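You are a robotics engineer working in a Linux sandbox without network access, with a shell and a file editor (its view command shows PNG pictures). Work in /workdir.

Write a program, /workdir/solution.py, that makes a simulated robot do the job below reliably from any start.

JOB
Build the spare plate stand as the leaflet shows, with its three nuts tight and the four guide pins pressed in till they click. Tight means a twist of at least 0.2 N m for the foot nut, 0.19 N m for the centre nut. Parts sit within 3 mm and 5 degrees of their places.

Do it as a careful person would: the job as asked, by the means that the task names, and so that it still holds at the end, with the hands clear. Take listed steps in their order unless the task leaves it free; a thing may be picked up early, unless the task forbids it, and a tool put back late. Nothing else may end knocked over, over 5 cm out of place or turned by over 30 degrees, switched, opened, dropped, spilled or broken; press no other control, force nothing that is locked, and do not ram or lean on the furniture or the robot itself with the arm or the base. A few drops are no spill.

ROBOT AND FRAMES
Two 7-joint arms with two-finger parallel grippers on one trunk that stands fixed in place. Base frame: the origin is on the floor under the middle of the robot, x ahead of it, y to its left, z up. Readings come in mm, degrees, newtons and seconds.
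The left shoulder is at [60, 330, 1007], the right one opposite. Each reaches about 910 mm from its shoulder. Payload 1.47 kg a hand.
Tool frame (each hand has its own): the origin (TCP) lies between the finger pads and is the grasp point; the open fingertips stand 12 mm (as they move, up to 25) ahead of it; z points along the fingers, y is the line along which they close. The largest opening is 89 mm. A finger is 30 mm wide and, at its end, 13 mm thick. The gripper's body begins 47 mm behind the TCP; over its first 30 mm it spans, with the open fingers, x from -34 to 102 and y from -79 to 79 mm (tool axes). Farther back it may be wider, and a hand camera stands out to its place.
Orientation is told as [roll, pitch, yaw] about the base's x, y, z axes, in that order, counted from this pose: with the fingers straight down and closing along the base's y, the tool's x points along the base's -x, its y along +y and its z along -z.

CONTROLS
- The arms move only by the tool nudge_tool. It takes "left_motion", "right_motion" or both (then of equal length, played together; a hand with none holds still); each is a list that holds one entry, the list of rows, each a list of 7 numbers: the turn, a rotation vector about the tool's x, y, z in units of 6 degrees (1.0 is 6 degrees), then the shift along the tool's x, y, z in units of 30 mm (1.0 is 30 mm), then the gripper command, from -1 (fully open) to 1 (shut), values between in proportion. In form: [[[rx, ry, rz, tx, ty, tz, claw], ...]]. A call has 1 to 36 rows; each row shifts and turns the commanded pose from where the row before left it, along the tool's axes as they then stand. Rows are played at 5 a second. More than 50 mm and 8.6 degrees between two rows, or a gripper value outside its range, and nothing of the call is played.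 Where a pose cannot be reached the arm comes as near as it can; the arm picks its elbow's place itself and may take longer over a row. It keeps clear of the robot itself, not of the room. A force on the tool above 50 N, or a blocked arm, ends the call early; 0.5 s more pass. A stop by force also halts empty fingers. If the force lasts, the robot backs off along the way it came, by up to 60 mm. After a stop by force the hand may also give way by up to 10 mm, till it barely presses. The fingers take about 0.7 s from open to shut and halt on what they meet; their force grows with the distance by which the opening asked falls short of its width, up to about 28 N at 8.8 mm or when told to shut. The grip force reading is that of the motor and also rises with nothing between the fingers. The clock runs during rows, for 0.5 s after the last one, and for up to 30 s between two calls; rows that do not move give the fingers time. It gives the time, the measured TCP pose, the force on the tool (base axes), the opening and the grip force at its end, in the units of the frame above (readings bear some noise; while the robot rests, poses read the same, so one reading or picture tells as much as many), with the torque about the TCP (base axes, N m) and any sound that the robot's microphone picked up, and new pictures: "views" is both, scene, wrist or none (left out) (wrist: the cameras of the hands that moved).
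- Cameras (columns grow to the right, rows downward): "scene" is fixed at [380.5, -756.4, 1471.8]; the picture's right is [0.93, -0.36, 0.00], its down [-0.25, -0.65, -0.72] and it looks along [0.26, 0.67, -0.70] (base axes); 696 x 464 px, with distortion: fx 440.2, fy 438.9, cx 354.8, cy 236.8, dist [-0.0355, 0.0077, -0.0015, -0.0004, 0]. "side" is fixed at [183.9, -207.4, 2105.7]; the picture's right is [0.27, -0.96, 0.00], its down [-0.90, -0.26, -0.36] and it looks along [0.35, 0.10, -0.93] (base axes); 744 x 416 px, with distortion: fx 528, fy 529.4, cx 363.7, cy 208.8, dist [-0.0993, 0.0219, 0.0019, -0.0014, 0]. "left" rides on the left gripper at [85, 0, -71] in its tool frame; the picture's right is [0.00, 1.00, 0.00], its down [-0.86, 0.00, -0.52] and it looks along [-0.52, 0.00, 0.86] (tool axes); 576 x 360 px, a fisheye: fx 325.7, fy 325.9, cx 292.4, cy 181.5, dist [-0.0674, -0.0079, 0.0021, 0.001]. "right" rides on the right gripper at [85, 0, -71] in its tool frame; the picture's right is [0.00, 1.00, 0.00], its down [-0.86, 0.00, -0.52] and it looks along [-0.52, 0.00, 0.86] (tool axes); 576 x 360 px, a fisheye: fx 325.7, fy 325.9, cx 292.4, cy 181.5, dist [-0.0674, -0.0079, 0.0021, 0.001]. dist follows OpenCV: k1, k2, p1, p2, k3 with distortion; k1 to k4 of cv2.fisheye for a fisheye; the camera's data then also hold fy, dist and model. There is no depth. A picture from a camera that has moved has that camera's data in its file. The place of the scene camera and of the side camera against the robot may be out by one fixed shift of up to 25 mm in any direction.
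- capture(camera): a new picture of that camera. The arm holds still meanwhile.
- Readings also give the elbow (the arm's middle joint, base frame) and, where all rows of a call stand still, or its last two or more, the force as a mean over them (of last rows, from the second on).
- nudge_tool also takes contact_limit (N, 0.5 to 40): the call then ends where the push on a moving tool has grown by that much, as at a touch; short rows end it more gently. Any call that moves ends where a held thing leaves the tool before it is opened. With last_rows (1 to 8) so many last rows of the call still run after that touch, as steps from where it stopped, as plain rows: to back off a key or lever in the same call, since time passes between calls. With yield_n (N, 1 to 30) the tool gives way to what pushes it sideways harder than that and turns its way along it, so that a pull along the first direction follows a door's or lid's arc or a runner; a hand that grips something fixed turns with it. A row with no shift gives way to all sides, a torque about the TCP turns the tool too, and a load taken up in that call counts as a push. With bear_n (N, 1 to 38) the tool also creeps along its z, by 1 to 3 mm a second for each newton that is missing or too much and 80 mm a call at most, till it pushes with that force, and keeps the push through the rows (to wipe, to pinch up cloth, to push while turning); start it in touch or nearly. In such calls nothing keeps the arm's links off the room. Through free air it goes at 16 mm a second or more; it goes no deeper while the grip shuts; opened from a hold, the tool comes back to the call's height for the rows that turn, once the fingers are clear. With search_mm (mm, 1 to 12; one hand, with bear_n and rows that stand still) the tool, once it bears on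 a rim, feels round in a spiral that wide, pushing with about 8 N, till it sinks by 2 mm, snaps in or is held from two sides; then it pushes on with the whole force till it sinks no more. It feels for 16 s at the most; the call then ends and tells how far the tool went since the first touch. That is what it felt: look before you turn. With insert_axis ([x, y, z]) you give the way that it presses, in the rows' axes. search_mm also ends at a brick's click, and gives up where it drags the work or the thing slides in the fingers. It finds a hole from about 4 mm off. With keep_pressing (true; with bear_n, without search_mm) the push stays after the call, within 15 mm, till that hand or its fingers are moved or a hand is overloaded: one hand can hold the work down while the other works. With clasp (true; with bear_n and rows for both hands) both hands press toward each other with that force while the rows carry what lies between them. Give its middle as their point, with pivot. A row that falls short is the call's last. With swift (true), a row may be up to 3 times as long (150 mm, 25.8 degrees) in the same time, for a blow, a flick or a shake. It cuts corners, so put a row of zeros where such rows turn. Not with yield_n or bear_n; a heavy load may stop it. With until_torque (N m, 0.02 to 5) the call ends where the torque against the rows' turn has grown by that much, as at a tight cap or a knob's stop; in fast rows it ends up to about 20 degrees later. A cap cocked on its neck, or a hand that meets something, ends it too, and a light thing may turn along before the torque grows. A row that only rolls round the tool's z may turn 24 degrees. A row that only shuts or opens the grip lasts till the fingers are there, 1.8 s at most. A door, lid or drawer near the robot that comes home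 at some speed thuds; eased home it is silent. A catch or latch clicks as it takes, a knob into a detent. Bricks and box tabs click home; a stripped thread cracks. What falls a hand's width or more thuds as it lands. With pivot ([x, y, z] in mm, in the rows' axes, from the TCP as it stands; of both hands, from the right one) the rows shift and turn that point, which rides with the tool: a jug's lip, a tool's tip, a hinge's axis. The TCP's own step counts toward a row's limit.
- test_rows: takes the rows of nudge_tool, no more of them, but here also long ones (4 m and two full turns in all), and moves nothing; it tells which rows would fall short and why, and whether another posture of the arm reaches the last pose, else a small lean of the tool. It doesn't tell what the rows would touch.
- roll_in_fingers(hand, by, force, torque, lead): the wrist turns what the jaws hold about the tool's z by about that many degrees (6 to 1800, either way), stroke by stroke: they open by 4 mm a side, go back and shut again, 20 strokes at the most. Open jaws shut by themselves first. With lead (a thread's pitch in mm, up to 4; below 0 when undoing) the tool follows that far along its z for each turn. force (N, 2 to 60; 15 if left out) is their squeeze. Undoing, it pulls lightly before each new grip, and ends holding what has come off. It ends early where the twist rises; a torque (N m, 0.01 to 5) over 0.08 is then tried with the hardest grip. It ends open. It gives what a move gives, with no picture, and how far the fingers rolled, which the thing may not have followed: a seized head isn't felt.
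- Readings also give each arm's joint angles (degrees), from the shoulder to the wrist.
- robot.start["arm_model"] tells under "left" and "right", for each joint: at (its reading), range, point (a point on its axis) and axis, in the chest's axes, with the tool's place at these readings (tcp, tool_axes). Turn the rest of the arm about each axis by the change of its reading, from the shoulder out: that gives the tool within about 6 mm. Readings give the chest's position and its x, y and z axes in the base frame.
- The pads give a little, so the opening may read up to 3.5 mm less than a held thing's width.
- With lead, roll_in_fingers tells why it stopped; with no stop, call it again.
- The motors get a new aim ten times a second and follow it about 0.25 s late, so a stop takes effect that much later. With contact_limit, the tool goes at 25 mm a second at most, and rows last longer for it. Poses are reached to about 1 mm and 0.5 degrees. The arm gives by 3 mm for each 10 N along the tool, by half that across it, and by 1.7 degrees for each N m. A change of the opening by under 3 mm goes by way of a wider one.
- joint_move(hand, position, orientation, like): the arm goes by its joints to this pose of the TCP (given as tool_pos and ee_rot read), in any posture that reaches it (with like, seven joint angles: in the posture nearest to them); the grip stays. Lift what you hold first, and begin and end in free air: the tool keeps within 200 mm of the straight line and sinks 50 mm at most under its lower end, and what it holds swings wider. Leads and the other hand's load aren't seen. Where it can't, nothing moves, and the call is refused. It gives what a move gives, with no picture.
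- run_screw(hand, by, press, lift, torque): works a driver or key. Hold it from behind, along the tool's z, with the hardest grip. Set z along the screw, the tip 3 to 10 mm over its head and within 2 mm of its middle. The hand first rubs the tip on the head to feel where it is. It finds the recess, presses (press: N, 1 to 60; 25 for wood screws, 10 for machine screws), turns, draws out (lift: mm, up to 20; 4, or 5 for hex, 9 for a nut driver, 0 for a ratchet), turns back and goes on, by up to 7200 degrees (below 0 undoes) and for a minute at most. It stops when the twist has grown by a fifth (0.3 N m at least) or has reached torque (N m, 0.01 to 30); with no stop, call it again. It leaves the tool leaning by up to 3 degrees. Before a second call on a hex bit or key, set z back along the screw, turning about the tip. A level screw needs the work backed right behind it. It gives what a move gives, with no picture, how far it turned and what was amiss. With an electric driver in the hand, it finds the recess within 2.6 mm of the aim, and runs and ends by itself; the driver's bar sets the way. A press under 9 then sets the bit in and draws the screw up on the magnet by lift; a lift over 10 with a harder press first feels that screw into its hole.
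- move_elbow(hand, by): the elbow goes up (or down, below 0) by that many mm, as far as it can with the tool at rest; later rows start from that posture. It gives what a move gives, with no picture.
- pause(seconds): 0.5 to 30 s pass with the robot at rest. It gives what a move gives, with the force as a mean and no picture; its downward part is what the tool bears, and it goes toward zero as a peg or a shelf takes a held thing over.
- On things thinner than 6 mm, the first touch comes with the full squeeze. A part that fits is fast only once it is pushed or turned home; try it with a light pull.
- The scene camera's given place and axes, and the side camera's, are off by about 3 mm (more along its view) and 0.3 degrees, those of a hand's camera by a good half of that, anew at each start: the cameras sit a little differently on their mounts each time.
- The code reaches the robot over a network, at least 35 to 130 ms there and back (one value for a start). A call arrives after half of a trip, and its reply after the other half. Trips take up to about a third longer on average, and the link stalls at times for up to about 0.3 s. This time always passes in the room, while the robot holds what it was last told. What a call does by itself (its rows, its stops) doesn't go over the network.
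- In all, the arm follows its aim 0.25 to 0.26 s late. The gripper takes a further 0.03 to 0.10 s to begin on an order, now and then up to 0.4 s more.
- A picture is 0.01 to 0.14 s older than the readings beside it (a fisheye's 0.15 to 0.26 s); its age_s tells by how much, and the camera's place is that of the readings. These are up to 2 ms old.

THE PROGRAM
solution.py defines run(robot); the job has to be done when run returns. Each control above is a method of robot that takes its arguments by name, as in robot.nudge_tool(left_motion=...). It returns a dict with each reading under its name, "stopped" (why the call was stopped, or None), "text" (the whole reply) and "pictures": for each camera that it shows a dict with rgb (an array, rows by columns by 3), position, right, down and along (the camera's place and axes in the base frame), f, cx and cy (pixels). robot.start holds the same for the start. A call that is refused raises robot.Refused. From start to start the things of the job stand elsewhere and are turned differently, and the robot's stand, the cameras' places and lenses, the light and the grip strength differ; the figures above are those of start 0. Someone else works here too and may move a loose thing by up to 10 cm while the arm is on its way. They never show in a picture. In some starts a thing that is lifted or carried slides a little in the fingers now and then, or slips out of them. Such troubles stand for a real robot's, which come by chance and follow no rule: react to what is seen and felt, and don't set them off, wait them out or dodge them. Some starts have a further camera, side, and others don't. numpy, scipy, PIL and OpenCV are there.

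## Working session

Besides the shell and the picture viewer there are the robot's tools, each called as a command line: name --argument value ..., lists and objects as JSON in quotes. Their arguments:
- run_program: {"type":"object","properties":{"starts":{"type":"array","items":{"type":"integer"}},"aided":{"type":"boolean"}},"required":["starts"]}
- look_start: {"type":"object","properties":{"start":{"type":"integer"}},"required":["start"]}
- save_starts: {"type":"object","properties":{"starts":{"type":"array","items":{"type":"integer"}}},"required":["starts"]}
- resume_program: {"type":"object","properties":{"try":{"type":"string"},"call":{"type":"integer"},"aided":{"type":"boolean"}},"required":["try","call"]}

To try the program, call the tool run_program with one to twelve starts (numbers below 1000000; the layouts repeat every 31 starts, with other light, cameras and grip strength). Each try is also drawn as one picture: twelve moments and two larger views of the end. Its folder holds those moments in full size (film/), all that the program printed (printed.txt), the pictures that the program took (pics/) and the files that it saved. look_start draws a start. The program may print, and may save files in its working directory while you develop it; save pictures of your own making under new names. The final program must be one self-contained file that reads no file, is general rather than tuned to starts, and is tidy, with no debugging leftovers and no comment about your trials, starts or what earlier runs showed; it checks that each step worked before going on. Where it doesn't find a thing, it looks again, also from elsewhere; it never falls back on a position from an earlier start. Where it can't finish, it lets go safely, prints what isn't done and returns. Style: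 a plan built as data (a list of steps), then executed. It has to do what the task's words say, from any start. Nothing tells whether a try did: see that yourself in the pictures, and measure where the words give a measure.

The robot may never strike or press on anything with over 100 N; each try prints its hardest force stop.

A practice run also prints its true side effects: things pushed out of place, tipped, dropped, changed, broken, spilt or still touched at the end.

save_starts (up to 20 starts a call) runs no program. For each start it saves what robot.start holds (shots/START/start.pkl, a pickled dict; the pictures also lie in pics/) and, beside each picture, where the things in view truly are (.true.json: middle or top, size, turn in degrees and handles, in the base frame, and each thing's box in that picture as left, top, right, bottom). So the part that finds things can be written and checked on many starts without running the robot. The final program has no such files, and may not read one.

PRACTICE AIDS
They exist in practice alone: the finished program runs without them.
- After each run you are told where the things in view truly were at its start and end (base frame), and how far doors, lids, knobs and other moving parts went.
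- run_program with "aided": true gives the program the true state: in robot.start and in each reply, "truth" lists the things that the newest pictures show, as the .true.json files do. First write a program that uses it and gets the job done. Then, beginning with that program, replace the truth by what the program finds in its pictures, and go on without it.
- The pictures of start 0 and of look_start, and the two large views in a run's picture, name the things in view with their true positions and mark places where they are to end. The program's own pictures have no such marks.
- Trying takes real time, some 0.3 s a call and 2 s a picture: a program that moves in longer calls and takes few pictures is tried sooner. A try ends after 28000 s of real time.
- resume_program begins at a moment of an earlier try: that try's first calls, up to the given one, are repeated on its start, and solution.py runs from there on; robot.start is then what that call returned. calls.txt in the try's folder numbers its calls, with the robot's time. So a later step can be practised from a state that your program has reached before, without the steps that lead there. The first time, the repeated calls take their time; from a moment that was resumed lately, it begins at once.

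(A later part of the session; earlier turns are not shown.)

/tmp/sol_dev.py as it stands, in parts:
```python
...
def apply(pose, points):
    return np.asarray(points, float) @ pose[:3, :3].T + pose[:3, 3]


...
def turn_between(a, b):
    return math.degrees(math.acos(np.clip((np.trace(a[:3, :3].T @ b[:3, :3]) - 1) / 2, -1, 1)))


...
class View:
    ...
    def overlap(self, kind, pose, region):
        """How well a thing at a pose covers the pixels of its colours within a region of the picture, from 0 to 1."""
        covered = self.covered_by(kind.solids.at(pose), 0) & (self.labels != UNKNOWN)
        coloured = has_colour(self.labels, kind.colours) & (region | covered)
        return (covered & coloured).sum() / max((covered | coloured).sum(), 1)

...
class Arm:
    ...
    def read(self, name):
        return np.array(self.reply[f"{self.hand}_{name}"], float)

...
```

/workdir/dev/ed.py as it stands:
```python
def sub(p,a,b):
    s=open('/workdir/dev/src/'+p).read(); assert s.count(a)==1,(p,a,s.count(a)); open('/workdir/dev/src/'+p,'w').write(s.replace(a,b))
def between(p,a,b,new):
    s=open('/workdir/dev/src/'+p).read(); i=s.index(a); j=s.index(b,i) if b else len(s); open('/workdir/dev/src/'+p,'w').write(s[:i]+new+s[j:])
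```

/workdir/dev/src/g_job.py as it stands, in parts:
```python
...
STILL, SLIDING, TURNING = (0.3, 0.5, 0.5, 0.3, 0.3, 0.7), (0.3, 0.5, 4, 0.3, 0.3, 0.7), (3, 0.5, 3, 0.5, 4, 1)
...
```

```bash
cd /workdir; sed -n 1,300p dev/src/g_job.py
```

```text
# ---------------------------------------------------------------- the work

@dataclass(eq=False)
class Seat:
    """A part's place on its parent, the height above that at which the two meet, and that at which it rests when set down."""
    kind: Kind
    parent: Kind
    place: tuple
    entry: float
    proud: float = 0.0
    torque: float = 0.0


HIGH_LOOKOUTS = ((620, 330), (620, -330), (560, 100), (560, -100), (700, 450), (700, -450))
LOOKOUTS = {"left": ((60, 340), (170, 220), (150, 20), (20, 130)), "right": ((20, -450), (0, -280), (110, -130))}
STILL, SLIDING, TURNING = (0.3, 0.5, 0.5, 0.3, 0.3, 0.7), (0.3, 0.5, 4, 0.3, 0.3, 0.7), (3, 0.5, 3, 0.5, 4, 1)
# How a load may have moved in the fingers. Each group is tried only if the fit so far falls that much short of the usual.
SLIPS = (
    (0, [((0, 0, 0, 0, 0, 0), STILL)]),
    (0.03, [((0, 0, -fall, 0, pitch, 0), freedom) for fall in (0, 5) for pitch, freedom in ((0, SLIDING), (0, TURNING), (8, TURNING), (-8, TURNING))]),
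    (0.15, [((0, 0, -fall, 0, 0, 0), SLIDING) for fall in range(10, 51, 5)]),
    (0.15, [((ahead, 0, -fall, 0, pitch, 0), TURNING) for pitch in (0, 8, -8, 16, -16, 26, -26, 40, -40)
            for ahead, fall in ((0, 0), (0, -5), (0, 7), (4, 2), (-4, 2))]),
)
SCATTER = ((0, 0), (0, 0), (1.5, 0), (-1.5, 0), (0, 1.5), (0, -1.5))
STROKE_LIFT = 3.0
ATTEMPTS = 8


class Job:
    def __init__(self, robot):
        self.arms = {hand: Arm(robot, hand) for hand in HANDS}
        self.arm, self.bench = self.arms["left"], Bench()
        self.seated, self.fast, self.stand_is_lost = {}, set(), False
        self.load = self.move = self.origin = self.grasp = self.usual_grasp = self.usual_support = None

    # ---- getting about

    def use(self, hand):
        if self.arm.hand != hand:
            self.park()
        self.arm = self.arms[hand]
        if self.arm.swivel >= 90:
            self.unwind()
        return self.arm

    def high_pose(self, x, y):
        place = np.array([x, y * side_of(self.arm.hand), 1120])
        return tool(place, outward(self.arm.hand, place))

    def park(self):
        self.travel(self.high_pose(280, 620), OPEN)

    def unwind(self):
        """Brings an arm that has twisted itself back to its usual posture, high above the table."""
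        with contextlib.suppress(Trouble):
            self.travel(self.high_pose(520, 450), OPEN)
        self.arm.swing(self.high_pose(520, 450))

    def travel(self, pose, opening=0.0):
        """Takes the hand to a pose by a clear path, changing its opening only once it is under way."""
        arm, riding = self.arm, fingers(self.arm.width)
        riding += self.load.kind.solids.at(inv(self.grasp)) if self.load else fingers(opening)
        path = route(arm.hand, arm.pose, pose, riding, self.bench.obstacles(self.load))
        early = min(2, len(path) - 1)
        arm.follow(path, [arm.opening] * early + [opening] * (len(path) - early))
        arm.raise_elbow()

    def look_from(self, hand, pose):
        """A view from that pose, or from higher up if there is no room for the hand."""
        poses = np.array(within_reach(hand, [raised(pose, by) for by in (0, 50, 100, 150, 200)]))
        room = room_around(hand, poses, fingers(OPEN), self.bench.obstacles()).min(axis=1)
        self.use(hand)
        self.travel(poses[np.argmax(room.clip(max=15))], OPEN)
        return self.arm.look()

    def close_views(self, place):
        """Three views of whatever is on the table at a place."""
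        place = np.append(place[:2], self.bench.top_near(place))
        hand = min(HANDS, key=lambda hand: norm(place - shoulder(hand)) - 80 * (hand == self.arm.hand))
        return [self.look_from(hand, camera_pose(place, 290, outward(hand, place) + turn, pitch))
                for turn, pitch in ((60, 12), (0, 31), (-60, 12))]

    # ---- finding things

    @property
    def base(self):
        return self.bench.all(BASE)[0]

    def lookout(self, offset):
        return camera_pose(self.base.place + (*offset, 0), 400)

    def find_base(self):
        views = []
        for x, y in HIGH_LOOKOUTS:
            hand, pose = "left" if y > 0 else "right", camera_pose((x, y, TABLE), 540)
            if len(views) < 2:
                self.arm = self.arms[hand]
                self.arm.swing(pose)
                views.append(self.arm.look())
            else:
                views.append(self.look_from(hand, pose))
            if len(views) > 1:
                self.bench = Bench()
                self.bench.measure_room(views)
                if self.bench.discover(views, [BASE]):
                    return
        raise Trouble("the base is nowhere to be seen")

    def survey(self):
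        """Looks over the whole table, checks each arm and its camera against the base, and finds all things."""
        views, base = [], self.base
        for hand, offsets in LOOKOUTS.items():
            side = side_of(hand)
            poses = [self.lookout(offset) for offset in offsets]
            poses += [camera_pose(base.place + (0, 30 * side, 13), 280, 180 + turn * side, pitch)
                      for turn, pitch in ((0, 5), (90, 15), (-90, 15))]
            own = [self.look_from(hand, pose) for pose in poses]
            mount, pose, support = calibrate(base.pose, own, Solids())
            if support < 0.5:
                self.stand_is_lost = True
                raise Trouble(f"the {hand} camera does not show the base clearly")
            base.pose = base.pose if views else pose
            self.arm.mount, self.arm.offset = mount, self.arm.offset + base.place - pose[:3, 3]
            for view in own:
                view.mount, view.given = mount, shifted(view.given, base.place - pose[:3, 3])
            views += own
        self.bench.discover(views, (COLUMN, CARRIER, SLIDE, HOLDER, REST, RAIL, FOOT_NUT, PIN, CENTRE_NUT))

    def examine(self, kind, place, seat=None):
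        """Looks closely at a place for a missing part, which may also have come to sit in the seat."""
        views = self.close_views(place)
        if not (seat and seat.kind is kind and self.confirm(seat, views, 0.72)):
            self.bench.discover(views, [kind], place, enough=1.9)

    def search(self, seat=None):
        """Looks again for any part whose place is not known: first where it was last seen, then all round."""
        bench, views = self.bench, []
        for kind in bench.missing(PARTS):
            if kind in bench.last_seen:
                self.examine(kind, bench.last_seen.pop(kind), seat)
        places = [(hand, self.lookout(offset)) for hand, offsets in LOOKOUTS.items() for offset in offsets]
        for hand, pose in sorted(places, key=lambda place: (place[0] != self.arm.hand, norm(place[1] - self.arm.pose))):
            if not bench.missing(PARTS):
                return
            views.append(self.look_from(hand, pose))
            bench.review(views[-1])
            for thing in bench.discover(views, bench.missing(PARTS)) if len(views) > 1 else ():
                bench.forget(thing)
                self.examine(thing.kind.upright, thing.place, seat)

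    def sight_stand(self, view, piece=None):
        """Brings the stand's place up to date from a view: first as a whole, then by the piece that matters, if it shows well."""
        seen = self.bench.track_stand([view])
        note("stand", *DEV["stand"])
        if not seen:
            self.stand_is_lost = True
            raise Trouble("the stand is not where it was")
        if piece and len(outline(piece.kind, piece.pose, view, self.bench.solids(piece))[0]) > 30:
            pose, support = refine(piece.kind, piece.pose, [view], self.bench.solids(piece), (1, 1, 0.2, 0.05, 0.05, 1), CLOSE)
            if support > 0.6:
                self.bench.move_stand(piece, pose)

    # ---- picking up

    def still_there(self, thing, view):
        """Fits a part afresh to a view, and tells whether it lies as the plan took it to."""
        pose, support = self.bench.fit(thing, [view], 1.2)
        if support < 0.85:
            pose, support = max((pose, support), self.bench.fit(thing, [view], 6), key=lambda fit: fit[1] + 0.1 * (fit[0] is pose))
        if support < 0.5:
            self.bench.forget(thing)
            return False
        shift, thing.pose = thing.distance_from(pose), pose
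        if thing.kind is RAIL and self.bench.shows_holes(thing, view):
            thing.kind = RAIL_UPSIDE_DOWN
            return False
        return shift < 4

    def approach(self, move):
        """Brings the open hand round the part. Returns False if things are no longer as the plan took them to be."""
        thing, arm = move.thing, self.use(move.hand)
        self.travel(raised(thing.pose @ move.held, HOVER), move.grip.opening)
        view = arm.look()
        if self.bench.review(view) or not self.still_there(thing, view):
            return False
        for height in (HOVER / 2, 4):
            if arm.feel(raised(thing.pose @ move.held, height), 8):
                self.bench.forget(thing)
                raise Trouble(f"the hand met something on its way down to the {thing.kind.name}")
        if not self.still_there(thing, arm.look()):
            arm.go(raised(arm.pose, HOVER))
            return False
        arm.settle(thing.pose @ move.held, 1.0)
        return True

    def take(self, move):
        """Shuts the hand on the part, sees how it sits between the fingers and lifts it a little."""
        thing, arm = move.thing, self.arm
        arm.grip(0)
        if thing.kind in FLAT_RAILS and 0.9 < abs(arm.width - move.grip.width) < 3 and abs(arm.width - 17) < 2:
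            thing.kind = RAIL if arm.width > 17 else RAIL_ON_SIDE
            raise Trouble("the rail's width shows that it lies another way up")
        view = arm.look()
        miss = inv(move.held) @ inv(thing.pose) @ arm.pose
        guess = arm.pose @ inv(move.held @ frame(miss[:3, 3] * (1, 0, 1), pitch=math.degrees(math.asin(miss[0, 2]))))
        freedom = (1.5, 0.5, 1 if thing.is_propped else 0.3, 0.3, 0.7, 0 if thing.kind.is_round else 1)
        thing.pose, support = refine(thing.kind, guess, [view], self.bench.solids(thing), freedom, WIDE, self.pivot())
        if support < 0.5 or not -3.5 < arm.width - move.grip.width < 2.5:
            self.bench.forget(thing)
            raise Trouble(f"the fingers did not get a proper hold of the {thing.kind.name}")
        self.load, self.origin, self.usual_support = thing, thing.pose, support
        self.grasp = self.usual_grasp = inv(thing.pose) @ arm.pose
        arm.go(raised(arm.pose, 25), 12)

    def pivot(self):
        """The level frame between the finger pads, about whose y axis a held part may turn."""
        return frame(apply(self.arm.pose, (0, 0, 15)), tool_angles(self.arm.pose)[0])

    def see_load(self, view):
        """Finds how the load sits in the hand, where it may have slid down or turned. Returns whether it could."""
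        thing, pivot, expected = self.load, self.pivot(), self.arm.pose @ inv(self.usual_grasp)
        kind, others, region = thing.kind, self.bench.solids(thing), view.covered_by(thing.kind.solids.at(expected), 20)
        best_score = best_support = -np.inf
        for shortfall, trials in SLIPS:
            for change, freedom in trials if best_support < self.usual_support - shortfall else ():
                pose, support = refine(kind, pivot @ twist(change) @ inv(pivot) @ expected, [view], others, freedom, WIDE, pivot)
                shift = norm(apply(pose - expected, (0, 0, kind.height / 2)))
                score = support + view.overlap(kind, pose, region) - min(0.05 * shift + 0.02 * turn_between(pose, expected), 0.35)
                if score > best_score:
                    best_score, best_support, thing.pose = score, support, pose
        DEV["support"] = best_support
        if best_support < 0.45 or self.arm.width < self.move.grip.width - 4:
            return False
        self.grasp = inv(thing.pose) @ self.arm.pose
        if thing.distance_from(expected) > 2:
            self.usual_grasp = self.grasp
        return True

    # ---- setting down

    def withdraw(self):
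        """Rises until the fingertips are above whatever stands between them, as far as the arm reaches."""
        pose = self.arm.pose
        self.rise(np.clip(self.bench.top_near(pose[:3, 3]) + 40 - pose[2, 3], 30, 110))

    def rise(self, height, step=20.0):
        arm = self.arm
        while height > 30 and Posture(arm.hand, raised(arm.pose, height)).stretch[0] > FULL_STRETCH:
            height -= 10
        arm.go(raised(arm.pose, height), step)

    def let_go(self):
        """Opens the hand and rises. Returns what it held."""
        arm, thing = self.arm, self.load
        arm.ease()
        thing.pose, self.load = arm.pose @ inv(self.grasp), None
        arm.grip(self.move.grip.opening)
        self.withdraw()
        return thing

    def set_down(self, goal, is_tipped=False):
        """Lowers the load until it touches and lets go. If it has swung round in the fingers, it is lowered as it hangs."""
        arm = self.arm

        def has_swung():
            return turn_between(self.grasp, self.move.held) > 20

        def over(height):
            return raised(goal, height) @ (self.move.held if has_swung() else self.grasp)

        self.travel(over(90 if has_swung() else 45))
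        self.see_load(arm.look())
        if arm.width < EMPTY:
            raise Trouble(f"the {self.load.kind.name} is no longer in the hand")
        arm.feel(over(22), 8) or arm.feel(over(8), 8) or arm.feel(over(-12 if has_swung() else -5), 4, 4)
        thing = self.let_go()
        if is_tipped:
            goal, thing.kind = goal @ tipping(thing.kind), thing.kind.becomes
            goal[2, 3] = TABLE
        thing.pose = goal
        self.still_there(thing, arm.look())

    def set_in(self, seat):
        """Lines the load up with its seat by sight and lowers it by feel, trying a little aside if it meets the rim."""
        arm, thing, parent, clicks = self.arm, self.load, self.parent_of(seat), self.arm.clicks
        inside = inv(parent.pose) @ self.move.goal

        def over(height, offset=(0, 0)):
            return shifted(parent.pose @ inside, self.pivot()[:3, :3] @ (*offset, height)) @ self.grasp

        def height():
            return (arm.pose @ inv(self.grasp) - parent.pose @ inside)[2, 3]

        def take_aim():
            view = arm.look()
            if not self.see_load(view):
                raise Trouble(f"the {thing.kind.name} has slipped in the hand")
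```

```bash
cd /workdir; sed -n 300,600p dev/src/g_job.py
```

```text
                raise Trouble(f"the {thing.kind.name} has slipped in the hand")
            self.sight_stand(view, parent)

        self.fast.discard(seat)
        self.travel(over(seat.entry + 22))
        take_aim()
        for offset in SCATTER:
            arm.go(over(seat.entry + 9))
            take_aim()
            arm.settle(over(seat.entry + 4, offset), 0.6, inv(self.grasp)[:3, 3])
            arm.feel(over(max(seat.entry - 7, seat.proud - 2), offset), 4, 3)
            note("height", height())
            self.sink(seat, height)
            for force, highest in ((16, 10), (24, 6.5)) if thing.kind is PIN else ():
                if arm.clicks == clicks and height() < highest:
                    arm.bear(force)
                    note("pressed", force, height(), arm.clicks - clicks)
                if arm.clicks > clicks:
                    self.fast.add(seat)
            if seat in self.fast or thing.kind is not PIN and height() < seat.proud + 3:
                self.bench.forget(self.let_go())
                if not self.confirm(seat, [arm.look()]):
                    raise Trouble(f"the {thing.kind.name} is not seen in its place")
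                return
            arm.ease()
            arm.go(raised(arm.pose, max(seat.entry + 9 - height(), 3)), 10)
        self.stand_is_lost = True
        raise Trouble(f"the {thing.kind.name} does not go into its place")

    def sink(self, seat, height):
        """Lowers the load for as long as it makes way, giving way a little sideways wherever it catches."""
        arm, before, start = self.arm, np.inf, self.arm.pose
        while seat.proud + 1.5 < height() < before - 0.5 and norm((arm.pose - start)[:2, 3]) < 5:
            before = height()
            if before < seat.entry - 3:
                arm.feel(raised(arm.pose, seat.proud - 3 - before), 9)
                note("height feel", height())
            if height() > seat.proud + 1.5:
                arm.bear(7)
                note("height bear", height())

    def confirm(self, seat, views, least_support=0.5):
        """Checks by sight whether a part sits in a seat, and notes it if so. A pin that has not clicked counts as loose."""
        thing = Thing(seat.kind, raised(self.place_of(seat), 0 if seat in self.fast else seat.proud))
        pose, support = refine(thing.kind, thing.pose, views, self.bench.solids(), (1, 1, 0.5, 0.3, 0.3, 1), CLOSE)
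        shares = [self.bench.share(thing, view, thing.kind.colours) for view in views]
        note("confirm", thing.kind.name, float(support), thing.distance_from(pose), np.array(shares))
        if support < least_support or thing.distance_from(pose) > 3 or any(share < 0.3 for share in shares):
            return False
        thing.pose = frame((*pose[:2, 3], thing.place[2]), heading(pose[:3, 0]))
        self.bench.things.append(thing)
        if thing.kind is not PIN or seat in self.fast:
            thing.loose, self.seated[seat] = False, thing
        return True

    def carry_out(self, move, seat=None):
        self.move = move
        if not self.approach(move):
            return
        if move.purpose == "twist":
            self.arm.grip(0)
            self.arm.grip(OPEN)
            self.withdraw()
            self.bench.forget(move.thing)
            return
        self.take(move)
        if move.purpose == "fit":
            self.set_in(seat)
        else:
            self.set_down(move.goal, move.purpose == "tip")

    # ---- after trouble

    def recover(self):
        """Gets the hand free and clear, putting back what it still holds, and makes the planner try another grip."""
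        arm, thing = self.arm, self.load
        arm.ease()
        if self.move:
            self.move.grip.cost += 1
        if thing:
            arm.grip(0)
            thing.pose = arm.pose @ inv(self.grasp)
        if thing and arm.width >= EMPTY:
            rises = np.arange(15, 91, 15)
            room = thing.kind.solids.gaps(np.array([raised(thing.pose, by) for by in rises]), self.bench.solids(thing))
            self.rise(rises[np.argmax(room.min(axis=1).clip(max=5))], 12)
            self.set_down(self.origin)
        else:
            if arm.opening == 0 and arm.width >= EMPTY:
                arm.grip(min(arm.width + 10, OPEN))
            self.load = None
            if thing:
                note("DROP", thing.kind.name, six(thing.pose))
                self.bench.forget(thing)
            with contextlib.suppress(Trouble):
                self.rise(np.clip(TABLE + 300 - arm.pose[2, 3], 0, HOVER))
            if arm.swivel > 45:
                self.unwind()
        if self.stand_is_lost:
            self.stand_is_lost = not self.bench.find_stand([self.look_from(arm.hand, self.lookout((0, y))) for y in (80, -80)])

    def attempt(self, title, action, *details):
        """Carries out one step of the plan, again and again if there is trouble. Returns whether it is done."""
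        for attempt in range(ATTEMPTS):
            try:
                if attempt:
                    self.recover()
                action(self, *details)
                return True
            except Trouble as trouble:
                print(f"{title}: {trouble}")
        return False

    def give_up(self):
        """Leaves nothing in the hand and takes it away."""
        def set_down_here():
            if self.load:
                self.arm.feel(raised(self.arm.pose, TABLE - self.arm.pose[2, 3]), 5)
                self.let_go()

        for action in (self.recover, set_down_here, self.park):
            try:
                action()
            except Trouble as trouble:
                print(f"giving up: {trouble}")

    # ---- the steps

    def parent_of(self, seat):
        return self.bench.all(seat.parent)[0]

    def place_of(self, seat):
        return self.parent_of(seat).pose @ frame(seat.place)

    def fit(self, seat):
        """Brings a part into a seat, by way of whatever moves that takes."""
        for _ in range(16):
            if seat not in self.seated:
                self.search(seat)
            if seat in self.seated:
                return
            move = plan_move(self.bench, self.bench.all(seat.kind, loose=True), self.place_of(seat), seat.entry + 20)
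            if move is None:
                for thing in self.bench.all(seat.kind, loose=True):
                    self.bench.forget(thing)
                raise Trouble(f"no {seat.kind.name} is within reach")
            self.carry_out(move, seat)
        raise Trouble(f"the {seat.kind.name} is still not in its place")

    def make_room(self, *seats):
        """Moves aside a part that stands where the hand must swing to turn these nuts."""
        def roomy():
            strokes = [plan_strokes(self.bench, seat.kind, self.place_of(seat), self.seated.get(seat)) for seat in seats]
            return all(stroke and stroke.first - stroke.last > 45 for stroke in strokes)

        for _ in range(4):
            self.search()
            move = not roomy() and plan_clearing(self.bench, [self.place_of(seat)[:3, 3] for seat in seats], roomy)
            if not move:
                return
            self.carry_out(move)

    def fetch(self, *kinds):
        """Brings nearer those parts of these kinds that the finished stand would put out of reach."""
        for _ in range(5):
            self.search()
            moves = (plan_fetching(self.bench, thing) for kind in kinds for thing in self.bench.all(kind, loose=True))
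            move = next(filter(None, moves), None)
            if not move:
                return
            self.carry_out(move)

    def tighten(self, seat):
        """Turns a nut down stroke by stroke. Once it resists, goes on in small steps until the twist reads high enough."""
        self.make_room(seat)
        nut = self.seated[seat]
        plan = plan_strokes(self.bench, seat.kind, self.place_of(seat), nut)
        if plan is None:
            raise Trouble(f"there is no room to turn the {seat.kind.name}")
        arm, opening = self.use(plan.hand), plan.grip.opening
        note("strokes", plan.hand, tool_angles(plan.grip.pose)[1], plan.first, plan.last, plan.entry)

        def sweep(start, end):
            return [frame(self.place_of(seat)[:3, 3] + (0, 0, STROKE_LIFT), yaw) @ plan.grip.pose
                    for yaw in np.linspace(start, end, math.ceil(abs(start - end) / 8) + 1)]

        self.travel(raised(sweep(plan.entry, plan.first)[0], 25), opening)
        self.sight_stand(arm.look(), self.parent_of(seat))
        stroke, axis = sweep(plan.first, plan.last), self.place_of(seat)[:3, 3]
        if arm.feel(sweep(plan.entry, plan.first)[0], 8):
            raise Trouble(f"the hand met something on its way down to the {seat.kind.name}")
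        arm.follow(sweep(plan.entry, plan.first))
        turns, resists, firm = 0.0, False, 0
        while firm < 3:
            if turns > seat.proud + 4:
                raise Trouble(f"the {seat.kind.name} does not get tight")
            start = None
            if resists:
                twists = self.turn_in_steps(axis, min(plan.first - plan.last, 60))
                note("twists", turns, np.array(twists))
                firm, resists = firm + sum(twist > seat.torque + 0.02 for twist in twists), max(twists) > 0.15
            else:
                stopped = arm.play(stroke[:1] + stroke, [opening] + [0] * len(stroke), until_torque=0.22)
                resists, start = stopped or arm.torque_about(axis) > 0.12 or turns > seat.proud + 1, None if stopped else stroke[-1]
            here = plan.first + wrap(tool_angles(arm.pose)[0] - plan.first)
            turns += max(plan.first - here, 10) / 360
            back = [arm.pose if start is None else start] + sweep(here, plan.first if firm < 3 else plan.entry)[1:]
            arm.follow(back, [opening] * len(back), start)
        self.withdraw()
        view, nut.pose = arm.look(), self.place_of(seat)
        self.sight_stand(view)
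        pose, support = refine(nut.kind, raised(nut.pose, 2), [view], self.bench.solids(nut), (1, 1, 3, 0, 0, 0), WIDE)
        if support > 0.6 and pose[2, 3] - nut.place[2] > seat.proud - 1.5:
            raise Trouble(f"the {seat.kind.name} is stiff but not down on its seat")
        self.fast.add(seat)

    def turn_in_steps(self, axis, angle):
        """Grips a nut and turns it 5 degrees at a time, giving way to sideways force. Returns the twist after each step."""
        arm, twists = self.arm, []
        arm.grip(0)
        for _ in range(round(angle / 5)):
            arm.follow([shifted(turned(arm.pose, axis, -5), arm.force * GIVE)])
            twists.append(arm.torque_about(axis))
        return twists

    def inspect(self, *seats):
        """Looks at the finished stand and fits again whichever of these parts is out of its place."""
        views = self.close_views(self.base.place)
        self.sight_stand(views[1], self.parent_of(seats[0]))
        for seat in seats:
            if seat in self.seated:
                self.bench.forget(self.seated.pop(seat))
                self.confirm(seat, views)
            self.fit(seat)


COLUMN_SEAT = Seat(COLUMN, BASE, (0, 0, 13), 21)
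FOOT_NUT_SEATS = [Seat(FOOT_NUT, BASE, (x, y, 19), 15, 6, 0.2) for x, y in pair(78)]
SLIDE_SEAT = Seat(SLIDE, COLUMN, (0, 0, 81), 55)
CARRIER_SEAT = Seat(CARRIER, SLIDE, (0, 0, 68), 23)
CENTRE_NUT_SEAT = Seat(CENTRE_NUT, SLIDE, (0, 0, 78), 13, 6.5, 0.19)
RAIL_SEATS = [Seat(RAIL, CARRIER, (0, y, 10), 7) for y in (31.5, -31.5)]
PIN_SEATS = [Seat(PIN, CARRIER, (x, y, 2), 8, 4) for x, y in corners(62, 50)]

PLAN = [
    ("find the base", Job.find_base),
    ("find the parts", Job.survey),
    ("set the column on the base", Job.fit, COLUMN_SEAT),
    ("make room for the foot nuts", Job.make_room, *FOOT_NUT_SEATS),
    ("put on the first foot nut", Job.fit, FOOT_NUT_SEATS[0]),
    ("tighten the first foot nut", Job.tighten, FOOT_NUT_SEATS[0]),
    ("put on the second foot nut", Job.fit, FOOT_NUT_SEATS[1]),
    ("tighten the second foot nut", Job.tighten, FOOT_NUT_SEATS[1]),
    ("put the slide in the column", Job.fit, SLIDE_SEAT),
    ("bring far parts nearer", Job.fetch, CENTRE_NUT, RAIL, PIN),
    ("lay the carrier on the slide", Job.fit, CARRIER_SEAT),
    ("put on the centre nut", Job.fit, CENTRE_NUT_SEAT),
    ("tighten the centre nut", Job.tighten, CENTRE_NUT_SEAT),
    *((f"lay rail {number}", Job.fit, seat) for number, seat in enumerate(RAIL_SEATS, 1)),
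    *((f"press in guide pin {number}", Job.fit, seat) for number, seat in enumerate(PIN_SEATS, 1)),
    ("check the rails and pins", Job.inspect, *RAIL_SEATS, *PIN_SEATS),
    ("take the hands away", Job.park),
]


def run(robot):
    job = Job(robot)
    for number, step in enumerate(PLAN):
        if not job.attempt(*step):
            job.give_up()
            print("Not done:", ", ".join(title for title, *_ in PLAN[number:]))
            return
    print("The stand is built.")
```

```bash
cd /workdir; cat dev/mk.py dev/debug.py dev/h5.py dev/h1.py dev/p1.py dev/off.py dev/tr.sh; ls /tmp/*.pkl
```

```text
# usage: mk.py [final] | [from=RUN:STEP] [last=N] [exp=file] [quiet]
import sys,pickle,base64,zlib
sys.path.insert(0,'/workdir/dev')
from load import source
a=dict(x.split('=') if '=' in x else (x,1) for x in sys.argv[1:])
s=source()
if 'final' not in a:
    first,state,call=0,'',0
    if 'from' in a:
        run,step=a['from'].split(':'); step=step if step=='end' else int(step)
        call,d=pickle.load(open(f'/workdir/runs/{run}/states.pkl','rb'))[step]; first=int(a.get('first',0 if step=='end' else step))
        if 'forget' in a:
            i=[n for n,p,l in d['things']].index(a['forget']); d['things'].pop(i); d['seated']={k:v-(v>i) for k,v in d['seated'].items()}; d['last'][a['forget']]=__import__('numpy').array(eval(a['at'])+(740.,))
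        call=int(a.get('call',call)); d['arm']=a.get('arm',d['arm'])
        state=base64.b64encode(zlib.compress(pickle.dumps(d))).decode(); print('resume',run,'call',call)
    s+=f"\n\nSKIP=[{a.get('skip','')}]\nFIRST,LAST,CALL0,STATE,VERBOSE={first},{a.get('last')},{call},'{state}',{'quiet' not in a}\n"+open('/workdir/dev/debug.py').read()
    if 'exp' in a: s+=open(a['exp']).read()
open('/workdir/solution.py','w').write(s); compile(s,'solution.py','exec')


# ======== dev only
import pickle, time, base64, zlib, traceback, sys
np.set_printoptions(precision=2, suppress=True, linewidth=200)
LOG = []
DEV = dict(calls=CALL0, job=None, t=0, truth={})
def note(*a):
    print(f"  [{DEV['calls']} {DEV['t']:.0f}]", *[np.round(x, 2) if isinstance(x, (float, np.ndarray)) else x for x in a], flush=True)
def six(P):
    return np.r_[P[:3, 3], Rotation.from_matrix(P[:3, :3]).as_euler('xyz', degrees=True)]
class Spy:
    def __init__(s, robot): s.r = robot; s.start = robot.start; s.Refused = robot.Refused
    def __getattr__(s, name):
        def call(**k):
            r = getattr(s.r, name)(**k); DEV['calls'] += 1; DEV['t'] = r.get('time', DEV['t']) or DEV['t']
            h = 'left' if 'left_motion' in k else 'right' if 'right_motion' in k else k.get('hand') or (DEV['job'].arm.hand if DEV['job'].arm else 'left')
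            if name == 'capture':
                DEV['pic'] = r['pictures'][k['camera']]; DEV['truth'] = r.get('truth')
            else:
                extra = [l[:160] for l in r['text'].split('\n') if l and not l.startswith(('left_', 'right_', 'time', 'chest', 'left joints', 'right joints', 'stopped in', 'stops so far'))]
                opts = {a: b for a, b in k.items() if 'motion' not in a and a not in ('hand', 'like', 'position', 'orientation')}
                n = len(k[h + '_motion'][0]) if name == 'nudge_tool' else ''
                msg = f"{name[:5]} {h[0]}{n} {opts or ''} {r[h + '_tool_pos']} {r[h + '_ee_rot']} F{r[h + '_ft_force']} T{r[h + '_torque']} w{r[h + '_gripper_width']} {r[h + '_finger_force']} J{[round(j) for j in r[h + '_joint angles'][:3]]} {(r['stopped'] or '').replace('stopped in ', 'STOP ').replace(' hand', '').replace('the force on the tool changed by as much as was asked', 'contact').replace('; the commanded pose is now the measured one', '')[:170]} {extra or ''}"
                CALLS.write(f"{DEV['calls']} {DEV['t']} {msg}\n"); CALLS.flush()
            return r
        return call
CALLS = open('trace.txt', 'w')
_print = print
def print(*a, **k):
    k.pop('flush', None); _print(*a, **k, file=CALLS); CALLS.flush()
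    if not (a and str(a[0]).startswith('  [')): _print(*a, **k)
_look = Arm.look
def look(self):
    v = _look(self); j = DEV['job']
    LOG.append(dict(call=DEV['calls'], hand=self.hand, pic=DEV['pic'], pose=self.pose, width=self.width, mount=self.mount, offset=self.offset, truth=DEV['truth'], by=sys._getframe(1).f_code.co_name,
                    things=[(t.kind.name, t.pose.copy(), t.loose, t is j.load) for t in j.bench.things]))
    return v
Arm.look = look
_refine = refine
def refine(kind, pose, views, *a, **k):
    P, s = _refine(kind, pose, views, *a, **k)
    who = sys._getframe(1).f_code.co_name; who2 = sys._getframe(2).f_code.co_name
    if who2 not in ('discover', 'best_match') and who != 'track_stand' and who != 'see_load' and who2 != 'see_load':
        ref = k.get('pivot', frame(pose[:3, 3])); ref = frame(pose[:3, 3]) @ np.block([[ref[:3, :3], np.zeros((3, 1))], [np.zeros((1, 3)), np.ones((1, 1))]])
        note('fit', who2, who, kind.name, six(P), 'change', six(inv(ref) @ P @ inv(pose) @ ref), 'sup', float(s))
        if LOG: LOG[-1].setdefault('fits', []).append((kind.name, pose.copy(), P.copy(), s, who))
    return P, s
_see = Job.see_load
def see_load(self, view):
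    guess = self.arm.pose @ inv(self.usual_grasp); ref = frame(guess[:3, 3], tool_angles(self.arm.pose)[0]); s = -1.0
    try:
        return _see(self, view)
    finally:
        P = self.load.pose; s = DEV['support']
        tr = [(t['centre'], t['yaw'], t['tilt']) for t in DEV['truth'] or [] if t['name'].split()[-1] == self.load.kind.name.split()[-1] and norm(np.array(t['centre']) - apply(P, (0, 0, self.load.kind.height / 2))) < 45]
        note('load', self.load.kind.name, 'change', six(inv(ref) @ P @ inv(guess) @ ref), 'sup', float(s), 'mid', apply(P, (0, 0, self.load.kind.height / 2)), *tr)
        LOG[-1].setdefault('fits', []).append((self.load.kind.name, guess.copy(), P.copy(), s, 'load'))
Job.see_load = see_load
_plan_move = plan_move
def plan_move(*a, **k):
    t = time.process_time(); m = _plan_move(*a, **k)
    if m: note('plan', m.purpose, m.hand, m.thing.kind.name, six(m.thing.pose), 'lean', tool_angles(m.grip.pose)[1], 'cost', float(m.cost), 'goal', m.goal[:3, 3], 'cpu', time.process_time() - t)
    return m
_discover = Bench.discover
def discover(self, views, kinds, *a, **k):
    t = time.process_time(); found = _discover(self, views, kinds, *a, **k)
    note('discover', sys._getframe(1).f_code.co_name, len(views), [k.name for k in kinds] if len(kinds) < 5 else '', '->', *[f'{f.kind.name} {six(f.pose).round(0)}' for f in found if len(kinds) < 5], 'cpu', time.process_time() - t)
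    return found
Bench.discover = discover
KINDS = {k.name: k for k in globals().values() if isinstance(k, Kind)}
def seats(): return list({id(d): d for st in FULL_PLAN for d in st[2:] if isinstance(d, Seat)}.values())
def freeze(job):
    b = job.bench
    return dict(things=[(t.kind.name, t.pose, t.loose) for t in b.things], room=(b.room.poses, b.room.halves, b.room.rounds), xs=b.xs, ys=b.ys,
                seated={(s.kind.name, s.place): b.things.index(t) for s, t in job.seated.items() if t in b.things}, arm=job.arm and job.arm.hand,
                arms={h: (a.opening, a.mount, a.offset) for h, a in job.arms.items()}, fast=[(s.kind.name, s.place) for s in job.fast], last={k.name: v for k, v in b.last_seen.items()})
def thaw(job, d):
    b = job.bench; b.things = [Thing(KINDS[n], p, l) for n, p, l in d['things']]; b.room = Solids(*d['room']); b.xs, b.ys = d['xs'], d['ys']
    job.seated = {s: b.things[d['seated'][s.kind.name, s.place]] for s in seats() if (s.kind.name, s.place) in d['seated']}
    job.arm = job.arms.get(d['arm'], job.arm); job.fast = {s for s in seats() if (s.kind.name, s.place) in d.get('fast', [])}; b.last_seen = {KINDS[k]: v for k, v in d.get('last', {}).items()}
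    for h, a in job.arms.items(): a.opening, a.mount, a.offset = d['arms'][h]
FULL_PLAN = list(PLAN); STATES = {}
def wrapped(i, title, action):
    def f(job, *d):
        print(f"STEP {i} call {DEV['calls']} t {DEV['t']:.0f} real {time.time() - T0:.0f} {title}", flush=True) if VERBOSE else note(f'STEP {i} {title}')
        STATES.setdefault(i, (DEV['calls'], freeze(job))); pickle.dump(STATES, open('states.pkl', 'wb'))
        action(job, *d)
        if i == 1:
            for t in job.bench.things: note(t.kind.name, six(t.pose))
            note('mounts', *[np.r_[six(a.mount), a.offset] for a in job.arms.values()])
    return f
PLAN = [(st[0], wrapped(i, st[0], st[1]), *st[2:]) for i, st in enumerate(PLAN) if i not in SKIP and FIRST <= i < (LAST or 99)]
_init = Job.__init__
def init(self, robot):
    _init(self, robot); DEV['job'] = self
    if STATE: thaw(self, pickle.loads(zlib.decompress(base64.b64decode(STATE))))
Job.__init__ = init
_run = run
def run(robot):
    global T0
    T0 = time.time()
    try:
        (EXPERIMENT if 'EXPERIMENT' in globals() else _run)(Spy(robot))
    except Exception:
        print(traceback.format_exc()[-500:])
    print(f"END call {DEV['calls']} t {DEV['t']:.0f} real {time.time() - T0:.0f} cpu {time.process_time():.0f}")
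    try: STATES['end'] = (DEV['calls'], freeze(DEV['job'])); pickle.dump(STATES, open('states.pkl', 'wb'))
    except Exception: pass
    for e in LOG: e['pic'] = dict(e['pic'], rgb=cv2.imencode('.png', np.asarray(e['pic']['rgb'], np.uint8))[1])
    pickle.dump(LOG, open('views.pkl', 'wb'))
# replay see_load on logged sightings
import sys,glob
part=int(sys.argv[1]); pat=sys.argv[2]; sys.argv=sys.argv[:1]
exec(open('/workdir/dev/vv.py').read())
import sol_dev,re; sol_dev.DEV={}
from types import SimpleNamespace as NS
H=[r for r in pickle.load(open('/tmp/held.pkl','rb')) if re.match(pat,r['run'])][part::2]
n=0; t0=time.time()
for r in H:
    k=KINDS[r['kind']]; e0=r['take']; j=Job.__new__(Job); j.load=Thing(k,r['P']); j.grasp=j.usual_grasp=inv(r['P'])@e0['pose']; j.usual_support=r['sup']; j.move=NS(grip=NS(width=0))
    rel0=apply(inv(e0['pose']),r['truth']['centre'])-apply(inv(e0['pose']),apply(r['P'],(0,0,k.height/2)))
    for e,t in r['seen'][:5]:
        j.arm=NS(pose=e['pose'],width=10); j.bench=Bench(); j.bench.things=[Thing(KINDS[n_],p) for n_,p,l,ld in e['things'] if not ld]
        ok=j.see_load(view_of(e)); P=j.load.pose; n+=1
        err=j.pivot()[:3,:3].T@(apply(P,(0,0,k.height/2))+e['pose'][:3,:3]@rel0-t['centre']); tilt=np.degrees(np.arccos(P[2,2]))
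        if not ok or abs(err[0])>1.8 or abs(err[2])>2.5 or abs(tilt-t['tilt'])>2.2: print(r['run'],e['call'],k.name,'lean %.0f'%tool_angles(j.grasp)[1],ok,err,'tilt %.0f'%tilt,t['tilt'],'sup %.2f/%.2f'%(sol_dev.DEV['support'],r['sup']),flush=True)
print(n,time.time()-t0)
# collect in-hand sightings with truth
import sys,glob
sys.argv=sys.argv[:1]
exec(open('/workdir/dev/vv.py').read())
N={'column':'stand column','slide':'stand slide','carrier':'nest carrier','rail':'nest rail','foot nut':'foot nut','centre nut':'centre nut','guide pin':'guide pin'}
out=[]
for run in sorted(glob.glob('/workdir/runs/0[2-9]*')+glob.glob('/workdir/runs/01[7-9]*')):
    try: L=pickle.load(open(run+'/views.pkl','rb'))
    except Exception: continue
    ref=None
    for e in L:
        if not e['truth']: continue
        if e['by']=='take' and e.get('fits'):
            n,p0,P,s,who=e['fits'][-1]; ref=None
            if n in N:
                tr=[t for t in e['truth'] if t['name']==N[n]]
                if tr: ref=dict(run=run.split('/')[-1],kind=n,take=e,P=P,sup=s,truth=min(tr,key=lambda t:norm(t['centre']-P[:3,3])),seen=[]); out.append(ref)
        elif ref and any(t[3] for t in e['things']):
            tr=[t for t in e['truth'] if t['name']==N[ref['kind']] and norm(t['centre']-e['pose'][:3,3])<90]
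            if tr: ref['seen'].append((e,min(tr,key=lambda t:norm(t['centre']-e['pose'][:3,3]))))
pickle.dump(out,open('/tmp/held.pkl','wb'))
import collections
print(collections.Counter(r['kind'] for r in out for s in r['seen']))
UPTO='f'; exec(open('/workdir/dev/pt.py').read())
SE=[(COLUMN,(0,0,13),21),(FOOT_NUT,(78,0,19),15),(FOOT_NUT,(-78,0,19),15),(SLIDE,(0,0,94),55),(CARRIER,(0,0,162),23),(CENTRE_NUT,(0,0,172),13),(RAIL,(0,31.5,172),7),(RAIL,(0,-31.5,172),7)]+[(PIN,(x,y,164),8) for x,y in corners(62,50)]
for s in map(int,sys.argv[1:]):
    b=bench_of(s); B=b.all(BASE)[0].pose; t0=time.time(); out=''
    for k,o,e in SE:
        goal=B@frame(o); tag=f' {k.name[:3]}:'
        if k is FOOT_NUT and o[0]>0:
            def arc():
                return min((st.first-st.last if st else 0) for st in (plan_strokes(b,k,B@frame((x,0,19))) for x in (78,-78)))
            if arc()<50:
                m=plan_clearing(b,apply(B,[(78,0,19),(-78,0,19)]),lambda:arc()>=50); out+=f'({arc():.0f} '+(f'{m.thing.kind.name} {m.cost:.0f} {m.goal[:2,3]-B[:2,3]}' if m else 'NONE')+')'
                if m: m.thing.pose=m.goal
        for it in range(5 if k is CARRIER else 0):
            m=next(filter(None,(plan_fetching(b,t) for kk in (CENTRE_NUT,RAIL,PIN) for t in b.all(kk,True))),None)
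            if not m: break
            t=m.thing; out+=f' FETCH {m.purpose} {t.kind.name}{t.place[:2]}>{m.goal[:2,3]} {m.hand[0]}{tool_angles(m.grip.pose)[1]:.0f}/{m.cost:.0f}'
            t.pose=m.goal if m.purpose=='stage' else t.pose@frame(yaw=wrap(2*tool_angles(m.grip.pose)[0])/2)
        for it in range(4):
            m=plan_move(b,b.all(k,True),goal,e+20)
            if not m: t=b.all(k,True)[0]; out+=tag+'NONE'; break
            t=m.thing; pit=tool_angles(m.grip.pose)[1]
            if m.purpose!='fit' or abs(pit)>33 or m.cost>8: out+=f'{tag}{m.hand[0]}{pit:.0f}'+('x' if m.grip.width>75 else '')+f'/{m.cost:.0f}'
            if m.purpose=='fit': break
            out+='>'+m.purpose+' '+t.kind.name+str(m.goal[:2,3])+'>'
            t.pose=m.goal if m.purpose=='stage' else t.pose@frame(yaw=wrap(2*tool_angles(m.grip.pose)[0])/2)
        t.pose=goal; t.loose=False
        if 'nut' in k.name:
            st=plan_strokes(b,k,t.pose,t); out+='[NONE]' if not st else f"[{st.hand[0]}{tool_angles(st.grip.pose)[1]:.0f} {st.first-st.last:.0f}]"
    print(s,out,f'{time.time()-t0:.0f}s',flush=True)
import sys,pickle,time,os; sys.path.insert(0,'/workdir/dev')
from load import source
exec(source())
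np.set_printoptions(precision=1,suppress=True,linewidth=190)
KINDS={k.name:k for k in list(globals().values()) if isinstance(k,Kind)}
def six(P): return np.r_[P[:3,3],Rotation.from_matrix(P[:3,:3]).as_euler('xyz',degrees=True)]
def state(run,step):
    d=pickle.load(open(f'/workdir/runs/{run}/states.pkl','rb'))[step][1]; b=Bench()
    b.things=[Thing(KINDS[n],p,l) for n,p,l in d['things']]; b.room=Solids(*d['room']); b.xs,b.ys=d['xs'],d['ys']; return b
DEV={}
def note(*a): print(*a)
#!/bin/bash
# tr.sh RUN FROMSTEP [TOSTEP] : compact trace
awk -v a="STEP $2 " -v b="STEP $3 " 'index($0,a){p=1} index($0,b){if(p)exit} p' /workdir/runs/$1/trace.txt | sed -E "s/\{'seconds': 0.5\} //; s/\{'contact_limit': ([0-9]+)\}/c\1/; s/\{'until_torque': ([0-9.]+)\}/u/; s/ +/ /g; s/\[ /[/g; s/, / /g; s/nudge //" | cut -c1-${W:-200}
/tmp/h2_0.pkl
/tmp/h2_1.pkl
/tmp/held.pkl
/tmp/s1_026_start4.pkl
/tmp/s1_026_start7.pkl
```

```bash
cd /workdir; cp -r dev/src dev/src_bak5; python - <<'E'
exec(open('dev/ed.py').read())
sub('g_job.py','''                shift = norm(apply(pose - expected, (0, 0, kind.height / 2)))
                score = support + view.overlap(kind, pose, region) - min(0.05 * shift + 0.02 * turn_between(pose, expected), 0.35)
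''','''                shift = apply(pose - expected, (0, 0, kind.height / 2))
                doubt = 0.05 * norm(shift * (1, 1, 0.3 if shift[2] < 0 else 1)) + 0.02 * turn_between(pose, expected)
                score = support + view.overlap(kind, pose, region) - min(doubt, 0.35)
''')
sub('g_job.py','''STILL, SLIDING, TURNING = (0.3, 0.5, 0.5, 0.3, 0.3, 0.7), (0.3, 0.5, 4, 0.3, 0.3, 0.7), (3, 0.5, 3, 0.5, 4, 1)
''','''STILL, SLIDING = (0.3, 0.5, 0.5, 0.3, 0.3, 0.7), (0.3, 0.5, 4, 0.3, 0.3, 0.7)
TILTING, TURNING = (0.3, 0.5, 0.5, 0.3, 3, 0.7), (3, 0.5, 3, 0.5, 4, 1)
''')
sub('g_job.py','''for fall in (0, 5) for pitch, freedom in ((0, SLIDING), (0, TURNING), (8, TURNING), (-8, TURNING))]),''','''for fall in (0, 5)
            for pitch, freedom in ((0, SLIDING), (0, TILTING), (0, TURNING), (8, TURNING), (-8, TURNING))]),''')
E
export OMP_NUM_THREADS=1; (timeout 570 python dev/h5.py 0 '0' > /tmp/h5_0.txt 2>&1 &  timeout 570 python dev/h5.py 1 '0' > /tmp/h5_1.txt 2>&1; wait); cat /tmp/h5_0.txt /tmp/h5_1.txt
```

```text
019_start45 266 carrier lean 0 False [  3.67   1.55 -15.85] tilt 1 14 sup 0.37/0.76
019_start45 276 carrier lean 0 False [ 12.32   2.   -40.21] tilt 6 18 sup 0.09/0.76
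019_start45 284 carrier lean 0 False [ 17.1    2.67 -41.68] tilt 1 19 sup 0.09/0.76
019_start45 293 carrier lean 0 False [ 17.9    0.42 -39.74] tilt 0 21 sup 0.11/0.76
024_start11 688 guide pin lean 17 True [ 0.18 -0.71  0.23] tilt 1 3 sup 0.90/0.90
026_start19 744 guide pin lean -40 True [-1.42  0.44  3.25] tilt 49 45 sup 0.84/0.90
329 318.66050696372986
017_start11 87 slide lean -0 True [-2.48  0.36  2.96] tilt 1 1 sup 0.85/0.82
017_start11 90 slide lean -0 True [-2.91  0.2   2.13] tilt 1 1 sup 0.83/0.82
017_start14 86 slide lean 0 True [-1.92  0.57  2.  ] tilt 1 1 sup 0.87/0.85
017_start16 90 slide lean 21 True [-0.82 -0.28  1.86] tilt 0 3 sup 0.83/0.89
017_start16 104 slide lean 20 True [0.31 0.09 0.23] tilt 1 3 sup 0.68/0.89
018_start14 235 rail lean 11 True [-0.22 -0.42 -3.13] tilt 0 7 sup 0.83/0.82
018_start14 238 rail lean 11 True [-0.42 -0.45 -3.78] tilt 3 4 sup 0.83/0.82
019_start45 91 column lean 8 True [-0.65 -0.28 -4.92] tilt 2 3 sup 0.78/0.90
024_start11 631 guide pin lean 10 True [0.1  0.19 1.17] tilt 0 3 sup 0.76/1.00
026_start29 386 slide lean 21 True [ 2.22 -0.61 -1.93] tilt 3 0 sup 0.91/0.79
026_start29 389 slide lean 21 True [ 2.74 -0.54 -1.94] tilt 3 1 sup 0.91/0.79
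026_start4 385 slide lean 54 True [-0.23 -0.09 -1.32] tilt 0 3 sup 0.90/0.86
026_start4 388 slide lean 54 True [-0.78  0.81 -1.13] tilt 0 3 sup 0.88/0.86
026_start4 416 slide lean 59 True [-14.17  -0.08  -8.66] tilt 4 45 sup 0.51/0.86
026_start4 423 slide lean 89 True [ 1.68 -0.38 -5.42] tilt 31 41 sup 0.62/0.86
326 339.74490571022034
```

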